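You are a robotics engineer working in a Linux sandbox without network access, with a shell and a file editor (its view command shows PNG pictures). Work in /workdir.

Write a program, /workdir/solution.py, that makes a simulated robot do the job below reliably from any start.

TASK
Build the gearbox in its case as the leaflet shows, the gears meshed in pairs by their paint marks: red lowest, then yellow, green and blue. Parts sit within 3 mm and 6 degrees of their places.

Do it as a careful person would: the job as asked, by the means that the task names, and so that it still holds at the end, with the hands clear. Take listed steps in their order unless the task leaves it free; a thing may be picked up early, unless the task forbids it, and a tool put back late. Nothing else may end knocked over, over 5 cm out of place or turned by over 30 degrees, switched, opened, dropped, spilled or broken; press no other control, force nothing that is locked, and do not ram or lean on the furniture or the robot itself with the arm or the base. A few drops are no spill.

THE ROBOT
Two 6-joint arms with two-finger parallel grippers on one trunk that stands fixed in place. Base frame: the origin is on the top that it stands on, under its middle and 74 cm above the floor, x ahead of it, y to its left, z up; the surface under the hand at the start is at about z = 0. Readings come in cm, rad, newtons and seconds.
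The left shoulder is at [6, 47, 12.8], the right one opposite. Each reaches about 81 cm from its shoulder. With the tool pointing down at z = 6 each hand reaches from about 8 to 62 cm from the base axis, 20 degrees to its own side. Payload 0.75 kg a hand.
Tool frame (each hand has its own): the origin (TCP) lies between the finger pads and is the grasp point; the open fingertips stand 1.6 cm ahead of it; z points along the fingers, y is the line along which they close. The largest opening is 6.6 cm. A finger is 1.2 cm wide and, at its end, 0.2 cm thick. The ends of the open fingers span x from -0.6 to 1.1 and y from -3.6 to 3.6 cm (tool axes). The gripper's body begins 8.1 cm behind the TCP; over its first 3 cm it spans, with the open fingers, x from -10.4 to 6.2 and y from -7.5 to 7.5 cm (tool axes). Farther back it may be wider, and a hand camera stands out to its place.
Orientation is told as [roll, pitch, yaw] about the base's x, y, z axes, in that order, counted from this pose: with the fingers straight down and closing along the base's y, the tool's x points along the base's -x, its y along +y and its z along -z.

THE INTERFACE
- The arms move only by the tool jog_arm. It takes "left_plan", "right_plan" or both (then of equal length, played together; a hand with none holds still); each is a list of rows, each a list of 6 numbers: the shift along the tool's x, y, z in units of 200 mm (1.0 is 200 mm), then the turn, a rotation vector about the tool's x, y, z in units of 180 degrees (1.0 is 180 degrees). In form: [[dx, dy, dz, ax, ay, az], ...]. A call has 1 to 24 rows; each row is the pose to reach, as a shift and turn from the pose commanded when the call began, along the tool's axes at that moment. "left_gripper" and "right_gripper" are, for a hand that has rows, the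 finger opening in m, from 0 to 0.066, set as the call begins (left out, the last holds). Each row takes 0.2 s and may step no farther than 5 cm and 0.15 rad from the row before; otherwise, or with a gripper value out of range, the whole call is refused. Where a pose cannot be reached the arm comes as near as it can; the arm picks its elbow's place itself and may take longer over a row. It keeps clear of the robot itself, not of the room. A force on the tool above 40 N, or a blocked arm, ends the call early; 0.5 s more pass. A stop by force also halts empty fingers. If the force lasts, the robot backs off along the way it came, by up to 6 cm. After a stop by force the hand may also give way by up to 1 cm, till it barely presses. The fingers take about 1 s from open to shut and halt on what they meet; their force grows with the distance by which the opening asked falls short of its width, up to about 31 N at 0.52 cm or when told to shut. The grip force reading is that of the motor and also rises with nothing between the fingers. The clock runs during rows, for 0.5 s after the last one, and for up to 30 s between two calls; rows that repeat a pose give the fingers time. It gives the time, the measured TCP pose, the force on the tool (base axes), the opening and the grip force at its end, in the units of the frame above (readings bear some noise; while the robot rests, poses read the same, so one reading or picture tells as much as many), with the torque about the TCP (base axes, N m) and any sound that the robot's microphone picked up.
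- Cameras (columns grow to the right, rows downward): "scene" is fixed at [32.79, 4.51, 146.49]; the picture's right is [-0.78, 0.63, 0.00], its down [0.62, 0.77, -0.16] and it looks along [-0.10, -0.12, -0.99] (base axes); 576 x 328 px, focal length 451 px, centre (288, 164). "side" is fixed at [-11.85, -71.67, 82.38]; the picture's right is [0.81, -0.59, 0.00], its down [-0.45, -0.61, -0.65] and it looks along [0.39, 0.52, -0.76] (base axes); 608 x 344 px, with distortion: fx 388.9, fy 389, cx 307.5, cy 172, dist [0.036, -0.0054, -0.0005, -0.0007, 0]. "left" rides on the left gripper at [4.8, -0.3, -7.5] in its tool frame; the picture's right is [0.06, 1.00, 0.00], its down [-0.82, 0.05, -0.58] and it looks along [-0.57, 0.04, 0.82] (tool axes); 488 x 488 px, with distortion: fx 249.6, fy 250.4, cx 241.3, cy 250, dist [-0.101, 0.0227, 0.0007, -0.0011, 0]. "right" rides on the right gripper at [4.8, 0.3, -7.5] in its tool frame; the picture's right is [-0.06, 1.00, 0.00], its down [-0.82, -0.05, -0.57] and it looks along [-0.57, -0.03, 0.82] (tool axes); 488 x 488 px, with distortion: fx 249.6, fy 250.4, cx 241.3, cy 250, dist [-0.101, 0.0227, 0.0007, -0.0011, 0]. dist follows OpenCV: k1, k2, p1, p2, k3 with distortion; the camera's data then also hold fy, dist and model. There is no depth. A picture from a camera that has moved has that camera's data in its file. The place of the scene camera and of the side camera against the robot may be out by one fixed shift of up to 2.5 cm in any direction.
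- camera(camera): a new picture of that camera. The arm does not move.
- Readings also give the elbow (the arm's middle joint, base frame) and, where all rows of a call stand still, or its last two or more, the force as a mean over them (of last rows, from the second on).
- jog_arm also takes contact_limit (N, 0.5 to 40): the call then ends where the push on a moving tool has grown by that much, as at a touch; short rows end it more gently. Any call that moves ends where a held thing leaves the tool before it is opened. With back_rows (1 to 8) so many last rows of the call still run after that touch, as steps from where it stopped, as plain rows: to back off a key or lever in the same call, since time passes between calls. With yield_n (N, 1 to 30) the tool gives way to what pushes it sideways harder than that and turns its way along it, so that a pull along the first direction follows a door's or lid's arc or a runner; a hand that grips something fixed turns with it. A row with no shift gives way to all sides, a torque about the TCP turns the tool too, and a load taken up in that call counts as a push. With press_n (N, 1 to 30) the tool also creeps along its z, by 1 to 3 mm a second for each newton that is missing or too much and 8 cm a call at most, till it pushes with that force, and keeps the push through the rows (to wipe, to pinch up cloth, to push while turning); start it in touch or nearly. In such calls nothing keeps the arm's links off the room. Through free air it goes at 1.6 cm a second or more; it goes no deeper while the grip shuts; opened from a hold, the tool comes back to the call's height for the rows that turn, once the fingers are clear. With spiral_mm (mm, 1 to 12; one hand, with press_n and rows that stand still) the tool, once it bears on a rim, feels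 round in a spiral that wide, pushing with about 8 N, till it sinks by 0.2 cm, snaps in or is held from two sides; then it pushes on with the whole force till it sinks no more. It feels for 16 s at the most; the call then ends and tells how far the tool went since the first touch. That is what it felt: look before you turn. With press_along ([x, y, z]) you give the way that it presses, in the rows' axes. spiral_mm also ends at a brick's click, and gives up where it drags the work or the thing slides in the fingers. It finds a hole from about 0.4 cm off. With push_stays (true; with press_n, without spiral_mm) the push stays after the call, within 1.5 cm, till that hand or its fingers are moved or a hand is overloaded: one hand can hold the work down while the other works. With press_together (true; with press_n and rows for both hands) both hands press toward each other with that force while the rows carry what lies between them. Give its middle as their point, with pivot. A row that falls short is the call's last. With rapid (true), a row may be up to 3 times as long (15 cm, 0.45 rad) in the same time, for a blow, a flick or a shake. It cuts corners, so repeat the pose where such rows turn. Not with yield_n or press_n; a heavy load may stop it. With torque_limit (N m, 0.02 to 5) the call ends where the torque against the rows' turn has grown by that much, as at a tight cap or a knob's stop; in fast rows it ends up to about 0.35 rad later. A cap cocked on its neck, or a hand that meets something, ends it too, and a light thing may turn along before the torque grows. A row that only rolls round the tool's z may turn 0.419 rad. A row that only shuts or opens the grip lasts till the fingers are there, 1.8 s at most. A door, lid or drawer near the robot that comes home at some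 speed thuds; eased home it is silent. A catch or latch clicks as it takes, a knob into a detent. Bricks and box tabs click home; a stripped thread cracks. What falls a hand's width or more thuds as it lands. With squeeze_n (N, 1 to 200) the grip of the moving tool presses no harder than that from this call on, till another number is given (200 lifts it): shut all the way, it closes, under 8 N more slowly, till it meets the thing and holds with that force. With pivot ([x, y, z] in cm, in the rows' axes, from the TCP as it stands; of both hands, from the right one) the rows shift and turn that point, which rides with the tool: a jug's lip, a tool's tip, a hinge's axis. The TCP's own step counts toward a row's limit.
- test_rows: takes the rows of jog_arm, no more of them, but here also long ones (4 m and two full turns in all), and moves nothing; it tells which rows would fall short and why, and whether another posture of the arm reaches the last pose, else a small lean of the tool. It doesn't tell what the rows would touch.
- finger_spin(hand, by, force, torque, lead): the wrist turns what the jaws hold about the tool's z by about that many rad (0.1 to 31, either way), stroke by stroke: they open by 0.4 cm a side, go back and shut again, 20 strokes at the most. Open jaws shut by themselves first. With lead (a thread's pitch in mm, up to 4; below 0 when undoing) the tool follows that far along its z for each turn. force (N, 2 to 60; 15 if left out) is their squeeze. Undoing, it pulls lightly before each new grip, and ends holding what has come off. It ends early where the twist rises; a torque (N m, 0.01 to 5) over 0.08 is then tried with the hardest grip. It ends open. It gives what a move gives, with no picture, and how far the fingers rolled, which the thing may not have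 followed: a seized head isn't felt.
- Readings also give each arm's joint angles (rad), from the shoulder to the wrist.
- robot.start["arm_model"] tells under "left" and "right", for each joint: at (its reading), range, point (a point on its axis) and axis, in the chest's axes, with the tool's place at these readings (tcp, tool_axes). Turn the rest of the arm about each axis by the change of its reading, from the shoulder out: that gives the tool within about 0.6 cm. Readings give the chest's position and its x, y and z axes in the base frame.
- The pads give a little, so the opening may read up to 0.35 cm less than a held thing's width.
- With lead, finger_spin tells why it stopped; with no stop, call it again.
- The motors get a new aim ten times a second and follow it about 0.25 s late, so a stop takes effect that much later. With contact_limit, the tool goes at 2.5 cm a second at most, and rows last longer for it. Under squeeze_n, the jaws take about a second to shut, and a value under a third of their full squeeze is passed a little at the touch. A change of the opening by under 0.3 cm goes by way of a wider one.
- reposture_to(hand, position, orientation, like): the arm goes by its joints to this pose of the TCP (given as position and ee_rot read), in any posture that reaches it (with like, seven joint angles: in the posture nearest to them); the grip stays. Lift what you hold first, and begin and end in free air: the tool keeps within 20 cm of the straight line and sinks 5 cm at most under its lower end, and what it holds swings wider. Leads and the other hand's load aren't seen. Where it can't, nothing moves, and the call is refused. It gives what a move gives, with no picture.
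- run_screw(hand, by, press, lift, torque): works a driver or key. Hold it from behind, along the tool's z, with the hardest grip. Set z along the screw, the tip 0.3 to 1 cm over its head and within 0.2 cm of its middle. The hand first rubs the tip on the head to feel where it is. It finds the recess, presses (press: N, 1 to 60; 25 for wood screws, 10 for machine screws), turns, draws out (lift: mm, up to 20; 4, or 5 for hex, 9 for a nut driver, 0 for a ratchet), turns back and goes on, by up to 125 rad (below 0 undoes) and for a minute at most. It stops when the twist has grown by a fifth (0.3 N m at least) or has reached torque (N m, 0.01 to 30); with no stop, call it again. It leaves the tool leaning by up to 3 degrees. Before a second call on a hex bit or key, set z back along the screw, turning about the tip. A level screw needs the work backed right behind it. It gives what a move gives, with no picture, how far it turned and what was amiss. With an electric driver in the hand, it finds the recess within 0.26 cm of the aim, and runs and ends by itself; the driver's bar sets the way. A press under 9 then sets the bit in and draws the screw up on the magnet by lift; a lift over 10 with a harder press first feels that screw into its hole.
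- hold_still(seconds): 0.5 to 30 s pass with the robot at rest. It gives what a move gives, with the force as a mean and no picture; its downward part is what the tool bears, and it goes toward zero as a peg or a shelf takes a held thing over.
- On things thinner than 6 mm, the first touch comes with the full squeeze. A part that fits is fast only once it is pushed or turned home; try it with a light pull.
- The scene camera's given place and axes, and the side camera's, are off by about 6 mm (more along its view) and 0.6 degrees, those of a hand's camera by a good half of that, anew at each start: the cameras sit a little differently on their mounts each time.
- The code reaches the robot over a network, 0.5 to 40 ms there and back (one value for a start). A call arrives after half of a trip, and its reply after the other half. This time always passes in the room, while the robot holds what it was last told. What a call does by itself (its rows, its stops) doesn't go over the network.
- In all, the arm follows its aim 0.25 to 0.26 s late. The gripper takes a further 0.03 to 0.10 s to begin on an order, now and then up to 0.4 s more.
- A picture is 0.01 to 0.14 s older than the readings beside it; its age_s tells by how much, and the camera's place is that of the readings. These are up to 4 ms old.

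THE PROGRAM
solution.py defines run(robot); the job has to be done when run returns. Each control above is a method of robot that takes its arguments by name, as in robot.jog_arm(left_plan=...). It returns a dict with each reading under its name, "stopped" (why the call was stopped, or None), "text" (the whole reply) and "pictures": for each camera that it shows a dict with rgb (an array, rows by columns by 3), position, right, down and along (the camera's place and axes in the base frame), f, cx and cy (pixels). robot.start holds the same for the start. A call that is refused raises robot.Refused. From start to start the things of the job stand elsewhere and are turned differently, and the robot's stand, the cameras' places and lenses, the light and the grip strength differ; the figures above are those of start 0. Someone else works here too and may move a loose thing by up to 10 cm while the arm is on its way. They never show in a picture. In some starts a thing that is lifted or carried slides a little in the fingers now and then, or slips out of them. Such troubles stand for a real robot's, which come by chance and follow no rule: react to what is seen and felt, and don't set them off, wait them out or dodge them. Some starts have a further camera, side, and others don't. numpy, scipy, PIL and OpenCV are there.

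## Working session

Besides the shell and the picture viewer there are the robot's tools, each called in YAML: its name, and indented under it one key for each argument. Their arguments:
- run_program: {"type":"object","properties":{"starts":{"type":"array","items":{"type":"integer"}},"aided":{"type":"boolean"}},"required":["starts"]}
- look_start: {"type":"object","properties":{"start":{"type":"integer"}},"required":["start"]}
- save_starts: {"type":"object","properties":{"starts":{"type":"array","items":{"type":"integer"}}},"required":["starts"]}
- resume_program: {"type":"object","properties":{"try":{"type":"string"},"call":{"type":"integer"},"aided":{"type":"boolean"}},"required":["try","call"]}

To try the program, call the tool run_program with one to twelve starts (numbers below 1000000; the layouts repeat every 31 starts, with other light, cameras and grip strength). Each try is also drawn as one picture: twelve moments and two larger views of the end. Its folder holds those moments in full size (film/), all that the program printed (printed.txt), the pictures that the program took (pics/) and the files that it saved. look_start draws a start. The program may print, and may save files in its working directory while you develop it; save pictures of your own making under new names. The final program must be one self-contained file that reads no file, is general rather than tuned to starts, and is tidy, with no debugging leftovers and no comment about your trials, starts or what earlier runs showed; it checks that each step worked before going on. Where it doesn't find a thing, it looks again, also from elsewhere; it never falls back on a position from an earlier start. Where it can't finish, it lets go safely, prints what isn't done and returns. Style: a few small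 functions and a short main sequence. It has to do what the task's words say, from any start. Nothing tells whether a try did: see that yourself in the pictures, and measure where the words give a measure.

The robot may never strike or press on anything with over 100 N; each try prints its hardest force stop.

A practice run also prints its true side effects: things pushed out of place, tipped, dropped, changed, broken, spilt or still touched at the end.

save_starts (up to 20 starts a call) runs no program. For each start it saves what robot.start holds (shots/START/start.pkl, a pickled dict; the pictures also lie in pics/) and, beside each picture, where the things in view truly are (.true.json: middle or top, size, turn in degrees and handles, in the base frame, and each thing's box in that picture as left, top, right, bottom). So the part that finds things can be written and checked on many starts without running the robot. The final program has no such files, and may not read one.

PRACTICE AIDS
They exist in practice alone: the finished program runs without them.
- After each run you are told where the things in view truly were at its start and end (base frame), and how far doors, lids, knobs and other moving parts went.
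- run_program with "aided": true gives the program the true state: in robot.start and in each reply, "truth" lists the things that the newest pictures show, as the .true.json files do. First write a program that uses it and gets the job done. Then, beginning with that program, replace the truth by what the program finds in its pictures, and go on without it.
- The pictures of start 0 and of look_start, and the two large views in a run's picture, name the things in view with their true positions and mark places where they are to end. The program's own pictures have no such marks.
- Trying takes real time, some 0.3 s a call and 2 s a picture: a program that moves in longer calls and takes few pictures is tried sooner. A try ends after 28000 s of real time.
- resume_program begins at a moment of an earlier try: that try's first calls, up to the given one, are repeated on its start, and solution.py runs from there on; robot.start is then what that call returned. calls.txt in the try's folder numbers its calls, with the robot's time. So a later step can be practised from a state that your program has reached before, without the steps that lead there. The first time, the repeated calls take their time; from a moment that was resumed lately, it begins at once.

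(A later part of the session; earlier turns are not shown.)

```bash
cd /workdir/dev; cat src/40_case.py src/45_faces.py src/50_parts.py
```

```text
# ---------------------------------------------------------------- the case, and calibration on it

GREY = np.full(3, 1 / 3, np.float32)
RIM_TOP, BOSS_TOP, POCKET_FLOOR = 5.8, 4.67, 4.1
INPUT_AXIS, OUTPUT_AXIS, DRUM_AXIS = (0.0, 2.2), (0.0, -2.2), (5.6, 0.8)
RIM = np.array([[-7.149, -6.592], [-7.8, -3.25], [-8.002, 0.273], [-7.75, 3.7], [-6.770, 7.050], [-4.7, 9.4],
                [-1.052, 10.281], [2.55, 9.8], [5.212, 7.870], [8.6, 5.95], [10.244, 3.452], [10.5, 0.2],
                [9.489, -3.294], [7.0, -5.8], [4.579, -8.179], [1.65, -9.8], [-1.819, -10.245], [-5.3, -9.15]])
BOLT_HOLES = RIM[::2]
CLAMPS = list(itertools.product((-4.5, 4.5), (-11.3, -9.8, 9.8, 11.3), [1.6]))
RIM_OUTLINE = np.vstack([circle([x, y, RIM_TOP], radius, 16, facing) for x, y in BOLT_HOLES
                         for radius, facing in ((0.297, 1), (0.728, -1))])
BOSS_OUTLINE = np.vstack([circle([*axis, BOSS_TOP], radius, 32, facing) for axis, radii in (
    (INPUT_AXIS, (1.776, 2.464)), (OUTPUT_AXIS, (2.024, 2.712)), (DRUM_AXIS, (0.602, 1.602)))
    for radius, facing in zip(radii, (1, -1))])
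CASE_OUTLINE = np.vstack([RIM_OUTLINE, BOSS_OUTLINE])
CALIBRATION_SPREAD = np.array([0.02, 0.01, 0.015, 0.08, 0.03, 0.08, 0.3, 0.3, 0.3, 0.008, 0.008, 0.008])


def dark_holes(view, centre, half):
    """The places of small dark holes at the height of the case's rim."""
    image, places = view.from_above(np.r_[centre[:2], RIM_TOP], half, 0.08)
    grey = blur(image @ GREY, 1.2)
    collar = around(grey, 0.5 / 0.08, 8).min(0)
    return places[peaks((collar - grey) / (collar + 10), 0.1, 10, 50)]


def match_bolt_holes(holes, near=None):
    """Lays the pattern of bolt holes over seen holes; returns the case's pose and the matched pairs."""
    seen, model = holes[:, 0] + 1j * holes[:, 1], BOLT_HOLES @ [1, 1j]
    a, b, i, j = np.ix_(*map(range, (len(seen), len(seen), 9, 9)))
    spin = (seen[a] - seen[b]) / (model[i] - model[j] + 1e-9)
    origin = seen[a] - spin * model[i]
    likely = (np.abs(np.abs(spin) - 1) < 0.09) & (i < j)
    if near is not None:
        likely &= (np.abs(origin - near[:2, 3] @ [1, 1j]) < 5) & (np.abs(spin - near[:2, 0] @ [1, 1j]) < 0.35)
    if not likely.any():
        return None, [], []
    spin, origin = spin[likely], origin[likely]
    gaps = np.abs((origin[:, None] + spin[:, None] * model)[..., None] - seen)
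    best = np.clip(1 - gaps.min(2) ** 2 / 0.5, 0, 1).sum(1).argmax()
    pairs = np.flatnonzero(gaps[best].min(1) < 0.7)
    pose = flat(origin[best].real, origin[best].imag, np.angle(spin[best]))
    return pose, np.c_[BOLT_HOLES[pairs], np.full(len(pairs), RIM_TOP)], holes[gaps[best].argmin(1)[pairs]]


@dataclass
class Sighting:
    """Points of a thing and the pixels at which a picture shows them."""
    view: View
    points: np.ndarray
    pixels: np.ndarray

    def misfit(self, pose):
        return (self.view.project(apply(pose, self.points)) - self.pixels).ravel()


def adjust(arms, things, scale):
    """Fits the arms' joint offsets and camera mounts to (pose, matches) of level things; returns their poses."""
    views = {match.view for _, matches in things for match in matches}
    count = 12 * len(arms)

    def adopt(values):
        for arm, own in zip(arms, values[:count].reshape(-1, 2, 6)):
            arm.offsets, arm.mount_error = own
        for view in views:
            view.locate()
        return [pose @ flat(*move) for (pose, _), move in zip(things, values[count:].reshape(-1, 3))]

    def misfit(values):
        errors = [match.misfit(pose) for pose, (_, matches) in zip(adopt(values), things) for match in matches]
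        return np.concatenate(errors + [0.4 * values[:count] / np.tile(CALIBRATION_SPREAD, len(arms)), 0.01 * values[count:]])

    guess = np.concatenate([np.r_[arm.offsets, arm.mount_error] for arm in arms] + [np.zeros(3 * len(things))])
    return adopt(robust_fit(misfit, guess, scale))



def white_of(views, case):
    """The colour that the case's grey floor has in these views."""
    floor = apply(case, 5.5 * spokes(60) + 2.5 * Z)[None]
    return np.nanmedian([view.colours(view.project(floor)) for view in views], (0, 1, 2))


# ---------------------------------------------------------------- recognising things

HUES = {"red": 0.1, "yellow": 0.68, "green": 2.35, "blue": -2.6}


def known_mean(values):
    return np.nansum(values, 1, keepdims=True) / (np.isfinite(values).sum(1, keepdims=True, dtype=np.float32) + 1e-6)


def centred(values, strips):
    """Rows of values less the mean of their strip; 0 for what is not known."""
    strip = values.reshape(len(values) * strips, -1)
    return np.nan_to_num(strip - known_mean(strip)).reshape(values.shape)


@dataclass(eq=False)
class Face:
    """How a thing looks: points on it, how strongly each shows a tint (-1 to 1), and which way each faces."""
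    tint: str
    points: np.ndarray
    values: np.ndarray
    weight: float = 1.0
    faint: float = 0.03
    normals: np.ndarray = None
    strips: int = 1

    def strength(self, view, places):
        """The tint as seen at these places: a hue, lightness, or sameness with the face's own colour."""
        rgb = view.colours(view.project(places)) / view.arm.white
        if self.tint == "light":
            return np.log(rgb @ GREY + 0.15) / 2
        if self.tint == "plain":
            rgb = np.log(rgb + 0.15)
            rgb -= known_mean(rgb[:, self.values > 0.9])
            return 0.2 / (1 + 40 * np.sum((2 * rgb - rgb.mean(-1, keepdims=True)) ** 2, -1))
        phases = np.float32(np.arange(3) * 2 * np.pi / 3 - HUES[self.tint])
        return np.maximum(rgb @ np.cos(phases) - 1.5 * np.abs(rgb @ np.sin(phases)), 0)

    def likeness(self, view, poses):
        """For each pose, the correlation between this face and the picture; less where most of it is hidden."""
        seen = self.strength(view, apply(poses, self.points))
        if self.normals is not None:
            eyes = apply(inv(poses), view.pose[:3, 3])
            seen[eyes @ self.normals.T < 0.3 * norm(eyes, axis=1, keepdims=True)] = np.nan
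        values, grain = self.values + 0 * seen, self.faint ** 2 * np.isfinite(seen).sum(1) + 1e-9
        seen, values = centred(seen, self.strips), centred(values, self.strips)
        pattern = np.maximum(np.sum(values ** 2, 1), 0.4 * len(self.values) * self.values.var())
        return np.sum(seen * values, 1) / np.sqrt(pattern * (np.sum(seen ** 2, 1) + grain))

    def candidates(self, view, centre, half):
        """The places round centre where the picture resembles this level face."""
        cell, lift = 0.16, self.points[0, 2] * Z
        places = square(centre, half, cell)
        seen, values = np.nan_to_num(self.strength(view, places + lift)), self.values - self.values.mean()
        bins = (np.arange(-32, 34) - 0.5) * cell
        even, signed = (np.histogram2d(*self.points[:, :2].T, bins, weights=w)[0] / len(values) for w in (None, values))
        spread = np.sqrt(cv2.filter2D(seen ** 2, -1, even) - cv2.filter2D(seen, -1, even) ** 2 + self.faint ** 2)
        return places[peaks(cv2.filter2D(seen, -1, signed) / values.std() / spread, 0.4, 8, 8)]


def scatter(inner, outer, z, count=200):
    """Points strewn evenly between two radii, with their radii and bearings."""
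    radii, angles = np.linspace(max(inner, 0), outer, count), np.arange(count) * np.pi * (3 - 5 ** 0.5)
    return np.c_[radii * np.cos(angles), radii * np.sin(angles), np.broadcast_to(z, count)], radii, angles


def ring(tint, inner, outer, z, margin=0.3, centre=(0, 0), sign=1):
    points, radii, _ = scatter(inner - margin, outer + margin, z)
    depth = np.minimum(radii - inner, outer - radii)
    return Face(tint, points + [*centre, 0], sign * np.clip(4 * depth / margin, -1, 1))


def rim(tint, radius, z, margin=0.28, sign=1, count=200):
    """A round edge, with the tint outside it (1) or inside it (-1)."""
    points, radii, _ = scatter(radius - margin, radius + margin, z, count)
    return Face(tint, points, sign * np.clip(15 * (radii - radius), -1, 1))


def joined(faces):
    return Face(faces[0].tint, np.vstack([face.points for face in faces]), np.hstack([face.values for face in faces]))


def foot_edge(radius):
    """The lower end of a rod as it shows from above."""
    face = rim("plain", radius, 0.3, 0.35, -1)
    face.normals = 9 * face.points * [1, 1, 0]
    return face


def slab(tint, length, width, pose, margin, weight=1.0):
    points = scatter(0, np.hypot(length, width) / 2 + margin, 0, 800)[0]
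    depth = np.min([length / 2, width / 2] - np.abs(points[:, :2]), 1)
    near = np.abs(depth) < margin
    return Face(tint, apply(pose, points[near]), np.clip(4 * depth[near] / margin, -1, 1), weight)


def teeth(radius, count, z):
    points, _, angles = scatter(radius - 0.4, radius - 0.15, z)
    return Face("light", points, np.cos(count * angles), 0.5)


def shade(own, beside, sign):
    """Bright steel (1) or dark steel (-1), judged against what lies beside it."""
    return Face("light", np.vstack([own, beside]), sign * np.repeat([1, -1], [len(own), len(beside)]), 0.3, 0.3)


def ridge():
    """The ridge of a washer's rest, where the washer doesn't hide it."""
    points, radii, _ = scatter(0.3, 2.2, 0, 900)
    points = points[(np.abs(points[:, 0]) < 0.85) & (np.abs(radii - 1.2) > 0.45)]
    return Face("light", points, np.clip(10 * (0.57 - np.abs(points[:, 0])), -1, 1), 0.5)


def drum_head():
    """The edge of the drum's dark disc and, for a look along the axis, the light tip of its pin."""
    face = joined([rim("light", 1.62, 8.75, 0.2), rim("light", 0.4, 10.2, 0.15, -1, 60)])
    face.normals = np.where(face.points[:, 2:] > 10, 0.33, 3) * Z
    return face


def drum_skin():
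    """The drum in strips from its light lower end, over its two dark wavy grooves, to its dark upper end."""
    z, angles = np.meshgrid(np.linspace(0.2, 9.6, 48), np.arange(16) * np.pi / 8)
    grooves = [middle + 0.42 * np.clip(2 * wave(2 * angles), -1, 1) for middle, wave in ((3.46, np.sin), (6.12, np.cos))]
    values = np.where(z > 8.7, -1, np.clip(6 * (np.abs(z - grooves).min(0) - 0.27), -1, 1))
    beyond = (z - np.clip(z, 1.1, 8.7)).reshape(-1, 1)
    outward = np.repeat(spokes(16), 48, 0)
    points = outward * np.where(beyond, 1.55 - np.abs(beyond), 1.9) + (z.reshape(-1, 1) - beyond) * Z
    return Face("light", points, values.ravel(), normals=np.where(beyond, np.sign(beyond) * Z, outward), strips=16)


def best_pose(views, faces, pose, shifts, turns=(), centre=None, tries=100):
    """Narrows down on the pose at which a thing's faces fit best; returns the likeness and that pose.

    Shifts and turns (rotation vectors about the centre) are the farthest it may have moved, either way.
    """
    centre = pose[:3, 3] if centre is None else centre

    def poses(shares):
        moved = shift(centre + shares[:, len(turns):] @ shifts)
        for share, vector in zip(shares.T, turns):
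            moved = moved @ twist(np.outer(share, np.r_[0, 0, 0, vector]))
        return moved @ shift(-centre) @ pose

    shares = chance.uniform(-1, 1, (3 * tries, len(shifts) + len(turns)))
    for noise in (0.15, 0.08, 0.04, 0.02, 0.01, 0.005, 0):
        tried = poses(shares)
        scores = sum(face.weight * face.likeness(view, tried) for face in faces for view in views)
        best = shares[np.argsort(0.02 * np.sum(shares ** 2, 1) - scores)[:8]]
        a, b, c = best[chance.integers(8, size=(3, tries))]
        shares = np.vstack([best, a + chance.random((tries, 1)) * (b - c) + chance.normal(0, noise, a.shape)])
    return scores.max() / len(views) / sum(face.weight for face in faces), tried[scores.argmax()]

# ---------------------------------------------------------------- the parts

@dataclass
class Holder:
    """What a part is laid out on; its faces are in the part's frame."""
    lift: float
    radius: float
    top: float
    faces: list


@dataclass(eq=False)
class Part:
    """A part. Its frame has the origin in the middle of its foot, and z up."""
    name: str
    axis: tuple         # where it belongs in the case
    radius: float       # where the fingers take it
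    height: float
    pinch: float        # how far above its foot they take it
    entry: float        # the height of its foot where it meets its pocket or shaft
    seat: float         # the height of its foot when it is home
    faces: list         # what locates it
    traits: list = ()   # what tells it from its like
    period: float = 0   # the turn after which it looks the same; 0 if it is round
    holder: Holder = None
    solids: list = None  # the upright cylinders it is made of: x, y, top and radius
    grips: list = None   # where it may be taken: x, y and the hand's yaw
    flank: list = ()     # how it looks when it lies on its side
    sure: float = 0.4    # the likeness at which it counts as seen

    def __post_init__(self):
        self.solids = np.array(self.solids or [(0, 0, self.height, self.radius)])
        self.grips = np.array(self.grips or [(0, 0, yaw) for yaw in YAWS])

    def points(self):
        return np.vstack([[x, y, z] + radius * np.vstack([spokes(8), spokes(4) / 3]) for x, y, top, radius in self.solids
                          for z in np.arange(0, top, 2.5)])


YAWS = np.radians(np.arange(-180, 180, 10))
BLOCK = Holder(0.4, 4.3, 3.0, [slab("yellow", 7, 6, shift(2.6 * Z), 0.9)])
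BLOCK_BLOB = ring("yellow", -9, 3.7, 2.6, margin=1.2)
REST = Holder(1.4, 3.0, 0.3, [slab("blue", 4.6, 4.6, shift(-1.1 * Z), 0.6, 0.5), ridge()])
LEAFLET_SLOPE = np.pi / 3
LEAFLET = slab("light", 30, 42, shift(0.5 * Z) @ turn(1, -LEAFLET_SLOPE) @ shift(15 * X), 2.5)
PLATE_BORES = np.array([DRUM_AXIS, INPUT_AXIS, OUTPUT_AXIS]) - DRUM_AXIS
PLATE_MIDDLE = np.array([-4.1, -0.5])


def bearing(name, axis, radius, seal):
    return Part(name + " ball bearing", axis, radius, 1.1, 0.95, BOSS_TOP, POCKET_FLOOR, [ring("red", *seal, 1.1)])


def shaft(name, axis, radius, length, steel):
    body = shade(scatter(0, 0.3, np.linspace(7, length - 1, 30), 30)[0], scatter(2, 2.5, 2.6, 30)[0], steel)
    return Part(name + " shaft", axis, radius, length, length - 2.5, 5.2, 1.8,
                [rim("plain", radius - 0.13, length, sign=-1)], [body], np.pi, BLOCK, sure=0.58)


def gear(colour, level, on, count, paint, steel):
    radius = (count + 1.5) / 10
    body = shade(scatter(1.4, radius - 0.3, 1.4, 30)[0], scatter(radius + 0.7, radius + 1, 0, 30)[0], steel)
    return Part(f"{colour} marked {on.name.split()[0]} gear", on.axis, radius, 1.4, 0.8, on.seat + on.height, 5.2 + 1.7 * level,
                [rim(colour, paint, 1.7)], [ring(colour, paint, 1.25, 1.66), teeth(radius, count, 1.5), body],
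                2 * np.pi / count)


def washer(name, on, inner, outer):
    return Part(name + " shaft washer", on.axis, outer, 0.2, 0.22, on.seat + on.height, 12.0,
                [ring("yellow", inner, outer, 0.15)], [], np.pi, REST, grips=[(0, 0, yaw) for yaw in YAWS if abs(np.cos(yaw)) < 0.4])


BEARINGS = [bearing("small", INPUT_AXIS, 1.75, (1.08, 1.43)), bearing("large", OUTPUT_AXIS, 2.0, (1.175, 1.67))]
SHAFTS = [shaft("input", INPUT_AXIS, 0.75, 13.2, 1), shaft("output", OUTPUT_AXIS, 0.85, 12.0, -1)]
GEAR_PAIRS = [[gear(colour, level, SHAFTS[0], 16 + 3 * level, 0.895, 1), gear(colour, level, SHAFTS[1], 28 - 3 * level, 0.96, -1)]
              for level, colour in enumerate(HUES)]
WASHERS = [washer("small", SHAFTS[0], 0.75, 1.365), washer("large", SHAFTS[1], 0.85, 1.46)]
DRUM = Part("selector drum", DRUM_AXIS, 1.9, 10.2, 7.3, BOSS_TOP, 3.15, [drum_head()],
            [ring("light", 0.6, 1.55, 8.6, 0.35, sign=-1)], solids=[(0, 0, 8.5, 1.9), (0, 0, 10.2, 0.6)],
            flank=[drum_skin()], sure=0.5)
BUSHES = [ring("yellow", outer - 0.36, outer, 0.85, centre=hole) for hole, outer in zip(PLATE_BORES, (0.92, 1.07, 1.17))]
PLATE = Part("bearing plate", DRUM_AXIS, 1.53, 0.9, 0.65, 15.0, 12.2, [joined(BUSHES)], BUSHES[:1],
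             period=2 * np.pi, solids=[(x, y, 0.9, 1.7) for x, y in PLATE_BORES],
             grips=[(*hole, heading(hole - PLATE_MIDDLE) + flip + off)
                    for hole in PLATE_BORES for flip in (0, np.pi) for off in (-0.15, 0, 0.15)])
EMPTY_BLOCKS = [Part("empty block", None, 0, 0, 0, 0, 0, [ring("light", -1, 0.55, 2.6, 0.7, sign=-1)], [], np.pi, BLOCK, sure=0.8)
                for _ in range(3)]
STEPS = [BEARINGS, SHAFTS, *GEAR_PAIRS, WASHERS, [DRUM], [PLATE]]
PARTS = [part for number, step in enumerate(STEPS) for part in (step[::-1] if number % 2 else step)]


def groups(places, apart):
    """For each place, the number of the first place that lies near it."""
    places = np.reshape(places, (-1, 3))
    return np.array([np.argmax(norm((places - place)[:, :2], axis=1) < apart) for place in places], int)


def appraise(view, part, place, reach):
    """How well the part, as it is laid out, fits near this place; and its pose."""
    faces = [*part.faces, *part.traits, *(part.holder.faces if part.holder else [])]
    return best_pose([view], faces, shift(place), [reach * X, reach * Y], [part.period / 2 * Z], tries=30 + 10 * int(part.period) ** 2)


def witnesses(views, points):
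    """The four nearest views that show these points."""
    showing = [view for view in views if view.shows(points) > 0.9]
    return sorted(showing, key=lambda view: norm((view.pose[:3, 3] - points[0]) * [1.5, 1.5, 1]))[:4]


def finds_of(views, part):
    """The likeness and pose of the part at each place where the views may show it."""
    face, reach = (BLOCK_BLOB, 1.2) if part.holder is BLOCK else ([*part.traits, *part.faces][0], 0.4)
    lift = part.holder.lift if part.holder else 0
    places = np.vstack([face.candidates(view, np.r_[view.tool[:2, 3], lift], 24) for view in views])
    group = groups(places, 2)
    for place in (np.median(places[group == k], 0) for k in set(group)):
        fits = [appraise(view, part, place, reach) for view in witnesses(views, place + part.faces[0].points)]
        if fits:
            yield np.mean(sorted(score for score, _ in fits)[-3:]), max(fits, key=lambda fit: fit[0])[1]


def find_parts(views, parts):
    """Gives each part the likeness and pose of the place that suits it best, no place twice."""
    finds = [(row, *find) for row, part in enumerate(parts) for find in finds_of(views, part) if find[0] > part.sure - 0.1]
    finds.sort(key=lambda find: find[1])
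    merits, found = np.zeros((len(parts), len(finds))), {}
    for (row, likeness, pose), spot in zip(finds, groups([pose[:3, 3] for *_, pose in finds], 3)):
        merits[row, spot], found[row, spot] = likeness - parts[row].sure + 0.1, (likeness, pose)
    return {parts[pair[0]]: found[pair] for pair in zip(*linear_sum_assignment(-merits)) if pair in found}


def strays(views, obstacles):
    """The places on the table where something shows that is none of the known obstacles."""
    layers = []
    for view in views:
        image, places = view.from_above(np.array([20, 0, 2]), 60, 0.25)
        light = np.log(image @ GREY + 15)
        light[norm(places - view.pose[:3, 3], axis=2) > 55] = np.nan
        layers.append(blur((light - blur(light, 2)) ** 2, 4)[::3, ::3])
    contrast, places = np.sort(layers, 0)[1], places[::3, ::3]
    free = gaps(shift(places - 2 * Z), np.zeros((1, 3)), obstacles)[..., 1:].min(-1) > 1
    return places[peaks(contrast * free, 0, 5, 4)]


def finds_lying(views, part, places):
    """The likeness and pose of the part at each of these places, if it lay on its side there."""
    for place, yaw in itertools.product(places, np.arange(4) * np.pi / 2):
        centre = np.r_[place[:2], part.radius]
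        pose = shift(centre) @ turn(2, yaw) @ turn(1, np.pi / 2) @ shift(-part.height / 2 * Z)
        showing = witnesses(views, centre + 3 * spokes(12))
        if showing:
            yield best_pose(showing, part.flank, pose, [2 * X, 2 * Y], [0.8 * Z, 1.6 * pose[:3, 2]], centre, tries=250)


def find_leaflet(views, case):
    frame = case @ shift(20 * X)
    witnesses = sorted(views, key=lambda view: -view.shows(apply(frame, LEAFLET.points)))[:16]
    return best_pose(witnesses, [LEAFLET], frame, [9 * case[:3, 0], 20 * case[:3, 1]], [0.35 * Z], tries=250)[1]
```

```bash
cd /workdir/dev; cat src/60_plan.py src/70_bench.py 
```

```text
# ---------------------------------------------------------------- planning

LEANS = np.arange(-9, 10) * 0.1


def post(arm, inward, radius, height, lean=0.0):
    """A pose round the arm's own shoulder, inward being the bearing toward the other arm."""
    bearing = -inward * np.sign(arm.shoulder[1])
    return flat(*arm.shoulder[:2], bearing) @ shift([radius, 0, height]) @ hand(0.0, lean)


def hand_points(width):
    """Points over the outside of the hand at this opening, in the tool's frame."""
    points = []
    for back in (0, 0.6, 1.4, 2.4, 3.6, 4.5, 5.3, 6.1, 7.0):
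        half, thick = min(0.5 + 0.5 * back, 3.0), min(0.2 + 0.56 * back, 3.0)
        points += [(max(0.25 - 0.05 * back, 0) + x * half, side * (width / 2 + y * thick), 1.6 - back)
                   for x in (-1, 0, 1) for y in (0.1, 1) for side in (1, -1)]
    for x0, x1, half, z in ((-3.4, 2.6, 7.7, -8.1), (3.9, 6.3, 1.3, -6.9), (-10.6, -6, 2.3, -9.4)):
        points += itertools.product(np.linspace(x0, x1, int(x1 - x0) + 1), np.linspace(-half, half, int(2 * half) + 1), [z])
    return np.vstack([points] + [4 * spokes(16) - back * Z for back in (13, 16, 19, 22)])


def column(place, radius, top, hollow=-np.inf):
    """An obstacle (a function that tells how far points are from it): an upright cylinder or tube."""
    def gap(x, y, z):
        away = np.sqrt((x - float(place[0])) ** 2 + (y - float(place[1])) ** 2)
        return np.maximum(np.maximum(hollow - away, away - float(radius)), z - float(top))
    return gap


def wall(case):
    """The case's wall as an obstacle."""
    corners = apply(case, np.c_[RIM, RIM[:, 0]]) - case[:3, 3]
    bearings, radii = heading(corners.T), norm(RIM, axis=1)

    def gap(x, y, z):
        x, y = x - float(case[0, 3]), y - float(case[1, 3])
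        beside = np.sqrt(x * x + y * y) - np.interp(np.arctan2(y, x), bearings, radii, period=2 * np.pi)
        return np.maximum(np.abs(beside) - 0.45, z - RIM_TOP)
    return gap


def tent(pose):
    """The leaflet, folded like a tent, as an obstacle."""
    def gap(x, y, z):
        ahead, aside = (a * x + b * y + c for a, b, _, c in inv(pose)[:2].tolist())
        slope = (np.abs(ahead - 15) - 15.6) * float(np.sin(LEAFLET_SLOPE)) + z * float(np.cos(LEAFLET_SLOPE))
        return np.maximum(np.maximum(slope, z - 27), np.abs(aside) - 21.4)
    return gap


def gaps(poses, points, obstacles):
    """For each pose, how far the nearest of the tool's points is from the table and from each obstacle."""
    x, y, z = np.moveaxis(apply(poses, points), -1, 0).astype(np.float32, "C")
    return np.stack([z.min(-1)] + [gap(x, y, z).min(-1) for gap in obstacles], -1)


def pose_costs(arm, poses, points, obstacles, least=0.0, lift=0.0):
    """How cramped each pose is; infinite where the hand cannot reach it and rise from it, or collides."""
    slack = np.minimum(arm.slack(poses), arm.slack(shift(lift * Z) @ poses))
    cost = np.full(slack.shape, np.inf)
    room = gaps(poses[slack > 0], points, obstacles) - least
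    cost[slack > 0] = np.where(room.min(-1) > 0, 2 * np.exp(-2 * np.abs(room[:, 1:])).sum(-1), np.inf)
    return cost + np.exp(-8 * np.abs(slack))


def cheapest(cost):
    return np.unravel_index(np.argmin(cost), cost.shape)


def joint_path(arm, stations, step):
    """Rows along straight joint moves through the stations."""
    path = []
    for a, b in zip(stations, stations[1:]):
        poses = arm.forward(np.linspace(a, b, 11))
        moves = between(poses[:-1], poses[1:])
        count = int(10 * max(norm(moves[:, :3], axis=1).max() / step, norm(moves[:, 3:], axis=1).max() / 0.11)) + 1
        path += list(np.linspace(a, b, count + 1)[1:]) + [b]


def raised(arm, pose, by):
    """A pose that much higher, drawn in toward the shoulder as far as the reach demands."""
    inward = (arm.shoulder - pose[:3, 3]) * [1, 1, 0]
    poses = shift(by * Z + np.linspace(0, 0.4, 21)[:, None] * inward) @ pose
    return poses[np.argmax(np.minimum(arm.slack(poses), -0.04))]


def rise(arm, by):
    """Takes the hand straight up."""
    heights = np.linspace(0, by, int(by) + 2)[1:]
    arm.follow(arm.inverse(np.array([raised(arm, arm.pose, height) for height in heights])))


def travel(arm, goal, obstacles):
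    """Goes to the goal by the lowest way that keeps clear of the obstacles."""
    carried = [apply(arm.held, arm.part.points() - droop * arm.load[2, :3]) for droop in (0, 1.5) if arm.part]
    points = np.vstack([hand_points(arm.width), *carried])
    ends = np.array([arm.pose, goal])
    needed = np.minimum(gaps(ends, points, obstacles).min(0) - 0.15, 1.5)
    best = (-np.inf, None)
    rises = sorted(itertools.product((0, 3, 6, 10, 15, 21), repeat=2), key=sum)
    for detour, heights in itertools.product((0, 0.3, 0.5, 0.7), rises):
        ways = [raised(arm, flat(*chance.normal(0, detour * by, 2)) @ end, by) for end, by in zip(ends, heights) if by]
        stations = [arm.pose, *ways, goal]
        path = joint_path(arm, arm.inverse(np.array(stations)), 2.5 if arm.part else 3.3)
        spare = np.min(gaps(arm.forward(np.vstack([path, (path[1:] + path[:-1]) / 2])), points, obstacles) - needed)
        if spare > best[0] and all(arm.slack(way) > -0.05 for way in ways):
            best = spare, path
        if best[0] >= 0:
            break
    if best[0] < -0.7:
        raise Trouble("there is no clear way for the arm")
    arm.follow(best[1])


def viewpoint(arm, target, distance, obstacles, yaw=None, spread=0.0):
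    """A clear pose from which the hand's camera looks down on the target, about that far off and at that yaw."""
    yaw = heading(target - arm.shoulder) if yaw is None else yaw
    yaws, leans, rays, extras = np.meshgrid(yaw + np.arange(-5, 6) * 0.3, np.arange(-3, 4) * 0.2,
                                            (0.15, 0.3, 0.5), (0, 3, 7, 12, 20), indexing="ij")
    sight = np.stack([-np.sin(rays), 0 * rays, np.cos(rays)], -1)
    poses = shift(target) @ hand(yaws, leans) @ shift(-arm.mount[:3, 3] - (distance + extras)[..., None] * sight)
    cost = 2 * (rays - leans) ** 2 + 0.7 * np.abs(yaws - yaw) + 0.08 * extras + spread * rays + 0.7 * np.abs(leans)
    cost[arm.slack(poses) < 0.02] = np.inf
    for batch in np.array_split(np.argsort(cost, axis=None), 20):
        options = poses.reshape(-1, 4, 4)[batch]
        total = cost.flat[batch] + pose_costs(arm, options, hand_points(6.6), obstacles, least=1.5)
        if np.isfinite(total.min()):
            return options[total.argmin()]
    raise Trouble("there is no place to look from")


# ---------------------------------------------------------------- the workplace

UNKNOWN_THINGS = column([0, 0], 200, 15)
CALIBRATION_VIEWS = ((0, 27), (0.9, 20), (1.8, 24), (2.7, 19), (0.2, 17), (-0.9, 24), (-1.8, 19), (-2.7, 22))
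SURVEY_POSTS = np.array([(bearing, 21, 29, 0) for bearing in (-0.3, 0.3, 0.9, 1.5)]
                        + [(bearing, 37, 30, 0) for bearing in (1.35, 1.0, 0.65, 0.3, -0.05)]
                        + [(bearing, 49, 30, -0.22) for bearing in (0, 0.3, 0.55, 0.8, 1.1)])


class Bench:
    """The arms, and what is known of the things before them."""

    def __init__(self, robot):
        self.robot, self.arms = robot, [Arm(robot, side) for side in ("left", "right")]
        self.fixtures = [column([0, 0], 6, 100)]
        self.fixtures += [column(arm.shoulder, *size) for arm in self.arms for size in ((11.5, 8.2), (9.5, 19))]
        self.case, self.places, self.holders, self.built = None, {}, {}, []

    def home(self, part):
        return self.case @ flat(*part.axis, z=part.seat)

    def over_case(self):
        return column(self.case[:3, 3], 10, 9)

    def obstacles(self, but=None):
        found = self.fixtures + ([] if self.places else [UNKNOWN_THINGS])
        for part, pose in self.holders.items():
            found.append(column(pose[:3, 3], part.holder.radius, part.holder.top))
        for part, pose in self.places.items():
            sideways = norm(pose[:2, 2])
            for x, y, top, radius in part.solids if part is not but else ():
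                ends = apply(pose, [[x, y, z] for z in np.linspace(top, 0, int(1 + sideways * top / 2))])
                found += [column(end, radius, end[2] + sideways * radius) for end in ends]
        return found

    def park(self, arm):
        rest = post(arm, 0.1, 26, 24)
        if norm((arm.pose - rest)[:3, 3]) > 3:
            travel(arm, rest, self.obstacles())

    def go(self, arm, goal):
        """Takes an arm to a pose, once the other is out of its way."""
        self.park(self.arms[arm is self.arms[0]])
        travel(arm, goal, self.obstacles())


def calibrate(bench):
    """Finds the case and, by looking at it from many sides, where the hands and their cameras truly are."""
    for arm in bench.arms:
        bench.park(arm)
    scene = View(bench.robot.camera(camera="scene")["pictures"]["scene"])
    rough = search_outline(scene, polygon(RIM, RIM_TOP, 0.3), [35, 0], 40, 0.3, np.arange(-np.pi, np.pi, 0.08))[1]
    case, sightings = None, []
    for arm in sorted(bench.arms, key=lambda arm: norm(arm.shoulder - rough[:3, 3])):
        for roll, distance in CALIBRATION_VIEWS:
            middle = apply(rough if case is None else case, [1, 0, RIM_TOP])
            bench.go(arm, viewpoint(arm, middle, distance, bench.obstacles(), heading(middle - arm.shoulder) + roll, spread=2))
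            view = arm.look()
            pose, points, holes = match_bolt_holes(dark_holes(view, middle, 18), case)
            if len(points) >= (7 if case is None else 5):
                sightings.append(Sighting(view, points, view.project(holes)))
                case, = adjust(bench.arms, [(pose if case is None else case, sightings)], 5)
    views = [sighting.view for sighting in sightings]
    if min(sum(view.arm is arm for view in views) for arm in bench.arms) < 4:
        raise Trouble("the case was not found")
    for reach in (3, 1.5):
        case, = adjust(bench.arms, [(case, [Match(view, case, CASE_OUTLINE, reach, GREY, 8) for view in views])], 0.4)
    for arm in bench.arms:
        arm.white = white_of([view for view in views if view.arm is arm], case)
    bench.case = case
    bench.fixtures += [wall(case)] + [column(clamp, 1.3, clamp[2]) for clamp in apply(case, CLAMPS)]


def look_around(bench):
    """Pictures of the whole table, each time from somewhat different places."""
    views = []
    for arm in bench.arms:
        arm.grip(6.6)
        for place in SURVEY_POSTS + chance.uniform(-1, 1, 4) * [0.08, 1, 0, 0]:
            bench.go(arm, post(arm, *place))
            views.append(arm.look())
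    return views


def take_stock(bench, views):
    """Notes where the parts lie that are not built in yet; returns the places that need a closer look."""
    finds = find_parts(views, [part for part in PARTS + EMPTY_BLOCKS if part not in bench.built])
    bench.places = {part: pose for part, (_, pose) in finds.items()}
    bench.holders.update({part: pose for part, pose in bench.places.items() if part.holder})
    bench.places.update({part: bench.home(part) for part in bench.built})
    doubts = [pose[:3, 3] for part, (likeness, pose) in finds.items() if likeness < part.sure + 0.07 and part in PARTS]
    missing = [part for part in PARTS if part not in bench.places]
    unknown = strays(views, bench.obstacles() + [bench.over_case()]) if missing else []
    for part in missing:
        likeness, pose = max(finds_lying(views, part, unknown if part.flank else []), key=lambda find: find[0], default=(0, None))
        if likeness > part.sure:
            bench.places[part] = pose
    return [*doubts, *unknown]


def survey(bench):
    """Looks over the whole table, and then more closely at what is in doubt."""
    views = look_around(bench)
    if not bench.places:
        bench.fixtures.append(tent(find_leaflet(views, bench.case)))
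    doubts = take_stock(bench, views)
    for place, roll in itertools.product(doubts, (-0.7, 0, 0.7)):
        arm = min(bench.arms, key=lambda arm: norm(arm.shoulder - place))
        with suppress(Trouble):
            bench.go(arm, viewpoint(arm, place, 23, bench.obstacles(), heading(place - arm.shoulder) + roll))
            views.append(arm.look())
    if doubts:
        take_stock(bench, views)


@dataclass
class Move:
    """A way to carry a part: the arm, its grasp in the part's frame, and the pose in which the part ends."""
    cost: float
    arm: Arm
    grasp: np.ndarray
    goal: np.ndarray


def opening(part):
    return min(2 * part.radius + (2.2 if part.holder or part is DRUM else 1.2), 6.6)


def best_move(bench, part, place, goal, lift):
    """The least cramped move from a place to a goal; a round part may turn about the upright on its way."""
    corner = 0.5 * (np.cos(LEANS) + np.abs(np.sin(LEANS)) - 1)
    pinches = shift((part.pinch + corner)[:, None] * Z) @ hand(0, LEANS) @ shift(-PINCH)
    grips = np.array([flat(*grip) for grip in part.grips])
    turns_freely = part is not PLATE and goal[2, 2] > 0.9
    ends = turn(2, YAWS) if turns_freely else grips
    linked = np.zeros((len(grips), len(ends))) if turns_freely else np.where(np.eye(len(grips)), 0, np.inf)
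    picks, puts, obstacles = place @ grips[:, None] @ pinches, goal @ ends[:, None] @ pinches, bench.obstacles(part)
    moves = []
    for arm in bench.arms:
        pick = pose_costs(arm, picks, hand_points(opening(part)), obstacles, lift=3.5) + 5 * np.abs(picks[..., 2, 1])
        put = pose_costs(arm, puts, hand_points(2 * part.radius + 0.7), obstacles, lift=lift)
        first, last = arm.inverse(picks)[:, None, :, 5], arm.inverse(puts)[..., 5]
        cost = pick[:, None] + put + linked[..., None] + 2 * (LEANS + 0.1) ** 2 + 0.1 * (np.abs(first) + np.abs(first - last))
        cost[..., LEANS < (-0.65 if part.height > 5 else -1)] = np.inf
        grip, end, lean = cheapest(cost)
        moves.append(Move(cost.min(), arm, grips[grip] @ pinches[lean], goal @ ends[end] @ inv(grips[grip])))
    return min(moves, key=lambda move: move.cost)


def free_spots(bench, part, count):
    """Some poses on the table, within both arms' reach, where the part has room."""
    spots = shift(chance.uniform([12, -25, 0], [42, 25, 0], (400, 3))) @ turn(2, chance.uniform(-np.pi, np.pi, 400))
    room = gaps(spots, part.points(), bench.obstacles(part) + [bench.over_case()])[:, 1:].min(1)
    return spots[np.argsort(-np.minimum(room, 4))[:count]]


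def plan(bench, part):
    """The move that takes a part home, or else to a place from where it can be taken home; and whether it goes home."""
    place, home, lift = bench.places[part], bench.home(part), part.entry - part.seat + 1.3
    direct = best_move(bench, part, place, home, lift)
    options = [(direct.cost, direct)]
    for spot in free_spots(bench, part, 30) if direct.cost > 7 and not part.holder else ():
        relay = best_move(bench, part, place, spot, 3.5)
        options.append((4 + relay.cost + best_move(bench, part, spot, home, lift).cost, relay))
    cost, move = min(options, key=lambda option: option[0])
    if np.isinf(cost):
        raise Trouble("no hand can take it to its place")
    return move, move is direct
```

```bash
cd /workdir/dev; cat src/80_work.py; cat spy.py wrap.py build.sh; cat dry.py
```

```text
# ---------------------------------------------------------------- handling

HOVER = 1.1
ROUGHLY, CLOSELY, PLUMB = np.array([[0.25, 0.25, 0.4], [0.13, 0.13, 0.17], [0.12, 0.12, 0.45]])
FEELING_OFFSETS = np.vstack([np.zeros((3, 3)), 0.25 * spokes(4)])
BACKDROPS = {SHAFTS[0]: (*INPUT_AXIS, 5.2), SHAFTS[1]: (-5.0, -2.4, 2.5)}


def locate(view, part, pose, reach, tilt=0.0):
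    """Corrects a part's pose across the line of sight and, from its apparent size, along it; also gives its likeness."""
    if part in SHAFTS:
        return best_pose([view], part.faces, pose, [reach * X, reach * Y])
    mark, side = apply(pose, part.faces[0].points.mean(0)), view.tool[:3, 1]
    sight = unit(mark - view.pose[:3, 3])
    shifts = [0.8 * sight, min(reach, 0.8) * side, reach * np.cross(side, sight)]
    return best_pose([view], part.faces, pose, shifts, [tilt * side, 0.2 * (part is PLATE) * Z], mark, tries=300)


def measure(view, part, pose):
    """Locates a part that may have slid or pivoted between the fingers."""
    if part in SHAFTS:
        return best_pose([view], part.faces, pose, [2 * pose[:3, 2], 0.15 * view.tool[:3, 1]])
    reach = 1.5 if part is DRUM else 0.5
    level, tilted = locate(view, part, pose, reach), locate(view, part, pose, reach, 0.6 if part in WASHERS else 0.3)
    return tilted if tilted[0] > level[0] + 0.01 else level


def check_hold(arm):
    """Measures how the part lies in the fingers now."""
    if abs(arm.width + 0.08 - 2 * arm.part.radius) > 0.4:
        raise Trouble("it is not in the fingers")
    view = arm.look()
    likeness, pose = measure(view, arm.part, view.tool @ arm.held)
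    if likeness < arm.part.sure:
        raise Trouble("it is not to be seen in the fingers")
    arm.held = inv(view.tool) @ pose


def check_plumb(bench, arm, hover):
    """Holds a shaft's foot before a backdrop that sets it off, and sees where it hangs."""
    backdrop = apply(bench.case, BACKDROPS[arm.part])
    sight = hover[:3, 3] - apply(hover @ inv(arm.held), arm.mount[:3, 3])
    foot = backdrop + sight * (hover[2, 3] + 1.5 - backdrop[2]) / sight[2] + 0.7 * unit(sight * [1, 1, 0])
    bench.go(arm, shift(foot - hover[:3, 3]) @ hover @ inv(arm.held))
    view = arm.look()
    pose, side = view.tool @ arm.held, view.tool[:3, 1]
    _, pose = best_pose([view], [*arm.part.faces, foot_edge(arm.part.radius)], pose, [0.5 * Z, 0.1 * side],
                        [0.12 * side, 0.015 * np.cross(side, Z)], apply(view.tool, PINCH), tries=200)
    arm.held = inv(view.tool) @ pose


def sits_home(view, part, goal):
    likeness, seen = measure(view, part, goal)
    return likeness > part.sure and norm((seen - goal)[:3, 3]) < 0.8 and norm(seen[:2, 2]) < 0.08


def close_on(bench, arm, part):
    arm.grip(0)
    arm.part, arm.held = part, inv(arm.pose) @ bench.places.pop(part)
    if part is not PLATE:
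        arm.held[1, 3] = 0


def let_go(bench, arm, place):
    bench.places[arm.part], arm.part = place, None
    arm.grip(arm.width + 0.8)


def pick(bench, part, move):
    """Comes down on the part in steps, seeing after each that it is still there, and lifts it."""
    arm = move.arm
    bench.go(arm, raised(arm, bench.places[part] @ move.grasp, 5))
    arm.grip(opening(part))
    for above in (part.height - part.pinch + 1.0, 0, 0, 0):
        likeness, bench.places[part] = locate(arm.look(), part, bench.places[part], 0.8)
        if likeness < part.sure:
            raise Trouble("it is no longer where it was")
        goal = bench.places[part] @ move.grasp
        if norm((goal - arm.pose)[:3, 3]) < 0.3:
            break
        arm.settle(shift(above * Z) @ goal, ROUGHLY if above else CLOSELY)
    close_on(bench, arm, part)
    rise(arm, 5 if part in SHAFTS else 4)
    check_hold(arm)


def sink(arm, goal, patience):
    """Lowers the held part till it is borne, stirring and twisting it where it catches."""
    foot, stuck = arm.load[:3, 3], 0
    aimed, entry = foot[2], foot[2] - HOVER
    tippy = arm.part in (*SHAFTS, *WASHERS, DRUM)
    while foot[2] > goal[2] - 0.3 and stuck < (1 if foot[2] < goal[2] + 0.25 else patience):
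        entering = foot[2] > entry - 0.5
        drop = min(0.4 if entering else 1.0, aimed - max(foot[2] - (0.7 if entering and tippy else 1.3), goal[2] - 0.9))
        step = np.r_[np.clip(goal - foot, -0.3, 0.3)[:2] * 0.4 * entering, -drop]
        swing = (0.015 if arm.part is PLATE else 0.06) * min(stuck, 3)
        arm.stir(arm.inverse(shift(step) @ arm.forward(arm.aim + arm.offsets)) - arm.offsets, 0.33 + 0.1 * stuck, swing)
        before, foot, aimed = foot, arm.load[:3, 3], aimed - drop
        stuck = stuck + 1 if foot[2] > max(before[2] - 0.15, aimed + 0.5) else 0
    arm.follow(arm.joints[None])


def set_down(bench, arm, goal):
    bench.go(arm, raised(arm, goal @ inv(arm.held), 4))
    arm.settle(shift(HOVER * Z) @ goal @ inv(arm.held), ROUGHLY)
    sink(arm, goal[:3, 3] - Z, 1)
    let_go(bench, arm, goal)
    rise(arm, 4)


def fit(bench, part, move):
    """Feels the held part onto its shaft or into its pocket, and lets go once it is all the way down."""
    arm, hover = move.arm, shift((part.entry - part.seat + HOVER) * Z) @ move.goal
    bench.go(arm, raised(arm, hover @ inv(arm.held), 3))
    for offset in FEELING_OFFSETS:
        check_hold(arm)
        if part in SHAFTS:
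            check_plumb(bench, arm, hover)
        arm.settle(shift(offset) @ hover @ inv(arm.held), PLUMB, arm.held[:3, 3])
        sink(arm, move.goal[:3, 3] + offset, 4)
        home = norm((arm.load - move.goal)[:3, 3] * [0.5, 0.5, 1]) < 0.5
        if home:
            let_go(bench, arm, arm.load)
            home = part not in (*BEARINGS, DRUM, PLATE) or sits_home(arm.look(), part, move.goal)
            if not home:
                close_on(bench, arm, part)
        rise(arm, max(part.entry + 1.5 - arm.load[2, 3], 1))
        if home:
            bench.places[part] = move.goal
            bench.built.append(part)
            return
    raise Trouble("it does not go home")


def back_off(bench, part):
    """After a mishap, takes the hands up from the work."""
    bench.places.pop(part, None)
    for arm in bench.arms:
        with suppress(Trouble):
            if arm.part is None and arm.width < 2 * part.radius:
                arm.grip(2 * part.radius)
            rise(arm, max(19 - arm.pose[2, 3], 0))


def empty_hands(bench):
    """Puts down whatever a hand still holds."""
    for arm in bench.arms:
        if arm.width < 0.5:
            arm.part = None
        if arm.part:
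            spots = free_spots(bench, arm.part, 200)
            costs = pose_costs(arm, spots @ inv(arm.held), hand_points(6.6), bench.obstacles(), least=-0.5, lift=3.5)
            set_down(bench, arm, spots[costs.argmin()])


def install(bench, part):
    for _ in range(6):
        try:
            empty_hands(bench)
            if part not in bench.places:
                survey(bench)
            if part not in bench.places:
                raise Trouble("it is nowhere to be seen")
            move, goes_home = plan(bench, part)
            pick(bench, part, move)
            if goes_home:
                return fit(bench, part, move)
            set_down(bench, move.arm, move.goal)
        except Trouble as trouble:
            print(f"The {part.name}: {trouble}.")
            back_off(bench, part)
    raise Trouble(f"the {part.name} could not be fitted")


def run(robot):
    bench = Bench(robot)
    try:
        calibrate(bench)
        survey(bench)
        for part in PARTS:
            install(bench, part)
        print("The gearbox is built.")
    except Trouble as trouble:
        print(f"Stopped, as {trouble}. Not built in:", ", ".join(part.name for part in PARTS if part not in bench.built))
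    with suppress(Trouble):
        empty_hands(bench)
        for arm in bench.arms:
            bench.park(arm)


# ---- development logging (wrappers only)
def _ab(n): return ''.join(w[0] for w in n.replace('marked ', '').split())
_S = dict(bench=None, part=None, stage='')
def _say(*a): print(f"[{ROBOT.n} {getattr(ROBOT, 'last', {}).get('clock', 0):.0f}s]", *a)
def _true(part=None):
    t = ROBOT.truth((part or _S['part']).name)
    return f"T{t['centre']} tilt {t['tilt']} z{t['foot_top_z']}" if t else ''
def _spy(name, after=None, before=None, owner=None, stage=None):
    f = getattr(owner, name) if owner else globals()[name]
    def g(*a, **k):
        old = _S['stage']; _S['stage'] = stage or old
        if before: before(*a, **k)
        try: r = f(*a, **k)
        finally: _S['stage'] = old
        if after: after(r, *a, **k)
        return r
    setattr(owner, name, g) if owner else globals().__setitem__(name, g)
def _state():
    b = _S['bench']
    return dict(case=b.case, arms=[dict(offsets=a.offsets.copy(), mount_error=a.mount_error.copy(), white=a.white, sag=a.sag.copy(), aim=a.aim.copy(), held=a.held) for a in b.arms],
                places={p.name: q for p, q in b.places.items()}, holders={p.name: q for p, q in b.holders.items()}, built=[p.name for p in b.built], leaflet=_S.get('leaflet'))
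def _install(b, p):
    _S.update(part=p, bench=b); ROBOT.tag(begin=p.name, state=_state()); _say('=====', p.name, _true())
_spy('calibrate', lambda r, b: _say('case', b.case[:2, 3]), lambda b: _S.update(bench=b), stage='case')
_spy('survey', stage='close'); _spy('look_around', stage='survey'); _spy('pick', stage='hover'); _spy('close_on', stage='closed'); _spy('fit', stage='fit')
_spy('find_leaflet', lambda r, *a: _S.update(leaflet=r))
_spy('look', lambda r, arm: ROBOT.tag(tag=_S['stage'] if arm.part or _S['stage'] != 'fit' else 'after', part=_S['part'] and _S['part'].name, state=_state()), owner=Arm)
_spy('install', lambda r, b, p: _say('DONE', _ab(p.name), _true()), _install)
_spy('take_stock', lambda r, b, *a: _say('doubts', np.round(r).tolist(), 'stock; off:', [(_ab(p.name), b.places[p][:3, 3] if p in b.places else None) for p in PARTS if p not in b.places or ROBOT.truth(p.name) and norm(b.places[p][:2, 3] - ROBOT.truth(p.name)['centre'][:2]) > (4.5 if p is PLATE else 1.8)]))
_spy('plan', lambda r, *a: _say('plan', r[0].arm.side, 'lean %.1f roll %.1f cost %.1f' % (np.arcsin(r[0].grasp[2, 0]), r[0].arm.inverse(r[0].goal @ r[0].grasp)[5], r[0].cost), 'home' if r[1] else 'RELAY'))
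def _bp(r, views, faces, pose, shifts, turns=(), centre=None, tries=0):
    if _S['stage'] in ('hover', 'closed', 'fit', 'plumb'):
        c = pose[:3, 3] if centre is None else centre; F = shift(c) @ turn(2, heading(views[0].tool[:3, 1]) - np.pi / 2)
        d = between(F, r[1] @ inv(pose) @ F); print('      see', _S['stage'], round(r[0], 2), d[:3], d[3:] if norm(d[3:]) > 1e-4 else '')
_spy('best_pose', _bp); _spy('check_plumb', stage='plumb')
_spy('settle', lambda r, arm, goal, within, point=PINCH: _say('  settle', ROBOT.n - _S['n'] - 1, apply(arm.pose, point) - apply(goal, point), _true()), lambda *a, **k: _S.update(n=ROBOT.n), Arm)
_spy('stir', lambda r, arm, *a: arm.part and _S.setdefault('zs', []).append((arm.pose @ arm.held)[2, 3]), owner=Arm)
_spy('grip', lambda r, arm, w: w == 0 and _say('  closed', arm.width, _true()), owner=Arm)
_spy('sink', lambda r, arm, goal, *a: _say('  sink', np.array(_S['zs']) - goal[2], _true()), lambda *a: _S.update(zs=[]))
class _Abort(Exception): pass
def _eh(b, p):
    _S[p] = _S.get(p, 0) + 1
    if _S[p] >= 3: raise _Abort()
_spy('back_off', None, _eh)


class Logged:
    def __init__(s, robot):
        s.robot, s.start, s.Refused, s.log, s.n = robot, robot.start, robot.Refused, [dict(call='start', r=robot.start)], 0
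    def __getattr__(s, name):
        def call(**kw):
            r = getattr(s.robot, name)(**kw); s.n += 1
            s.log.append(dict(call=name, kw=kw, r=r))
            if name != 'camera': s.last = r
            return r
        return call
    def tag(s, **kw): s.log[-1].update(kw)
    def truth(s, name):
        for l in s.log[::-1]:
            for t in l['r'].get('truth', []):
                if t['name'] == name: return t
_run = run
def run(robot):
    import pickle
    global ROBOT
    np.set_printoptions(precision=2, suppress=True, linewidth=200)
    ROBOT = Logged(robot)
    import contextlib
    try:
        with open('out.txt', 'w') as f, contextlib.redirect_stdout(f): _run(ROBOT)
    except _Abort: pass
    finally: pickle.dump(ROBOT.log, open('log.pkl', 'wb'))
#!/bin/bash
# build.sh [experiment.py]: library (+ experiment) + logging wrapper -> solution.py; library alone -> dev/sol.py
cd /workdir/dev; cat src/*.py > sol.py; cat sol.py $@ wrap.py > ../solution.py; python3 -c "import ast;ast.parse(open('/workdir/solution.py').read())"
"""Dry run of the handling with ideal arms and perfect sight."""
import sys; sys.path.insert(0,'/workdir')
import fake, pickle, numpy as np, solution as S
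for r in sys.argv[1:]:
    n=int(r.split('start')[1]); P,lf=pickle.load(open(f'/tmp/w/found_{r}.pkl','rb')); _,case=pickle.load(open(f'/tmp/w/cal_{r}.pkl','rb'))
    def calibrate(b): S._S['bench']=b; b.case=case; b.fixtures+=[S.wall(case)]
    S.calibrate=calibrate; S.find_leaflet=lambda *a:(1,lf); S.find_parts=lambda v,parts,*a:{p:P[p.name] for p in parts if p.name in P}
    S.best_pose=lambda views,faces,pose,*a,**k:(0.9,pose)
    if not hasattr(S,'sink0'): S.sink0=S.sink
    S.sink=lambda arm,goal,p:(S.sink0(arm,goal,p),arm.line(S.shift(goal-arm.load[:3,3])@arm.pose))
    class F(fake.Fake):
        def jog_arm(s,**kw):
            for k in ('left_gripper','right_gripper'):
                if kw.get(k)==0: kw[k]=S._S['part'].radius/50
            return dict(super().jog_arm(**kw),stopped=None,text='')
    f=F(n); S.run(f); print(r,round(f.t),S.ROBOT.n,*[l for l in open('out.txt') if l[0] not in '[ ' or 'RELAY' in l][-4:],end='')
```

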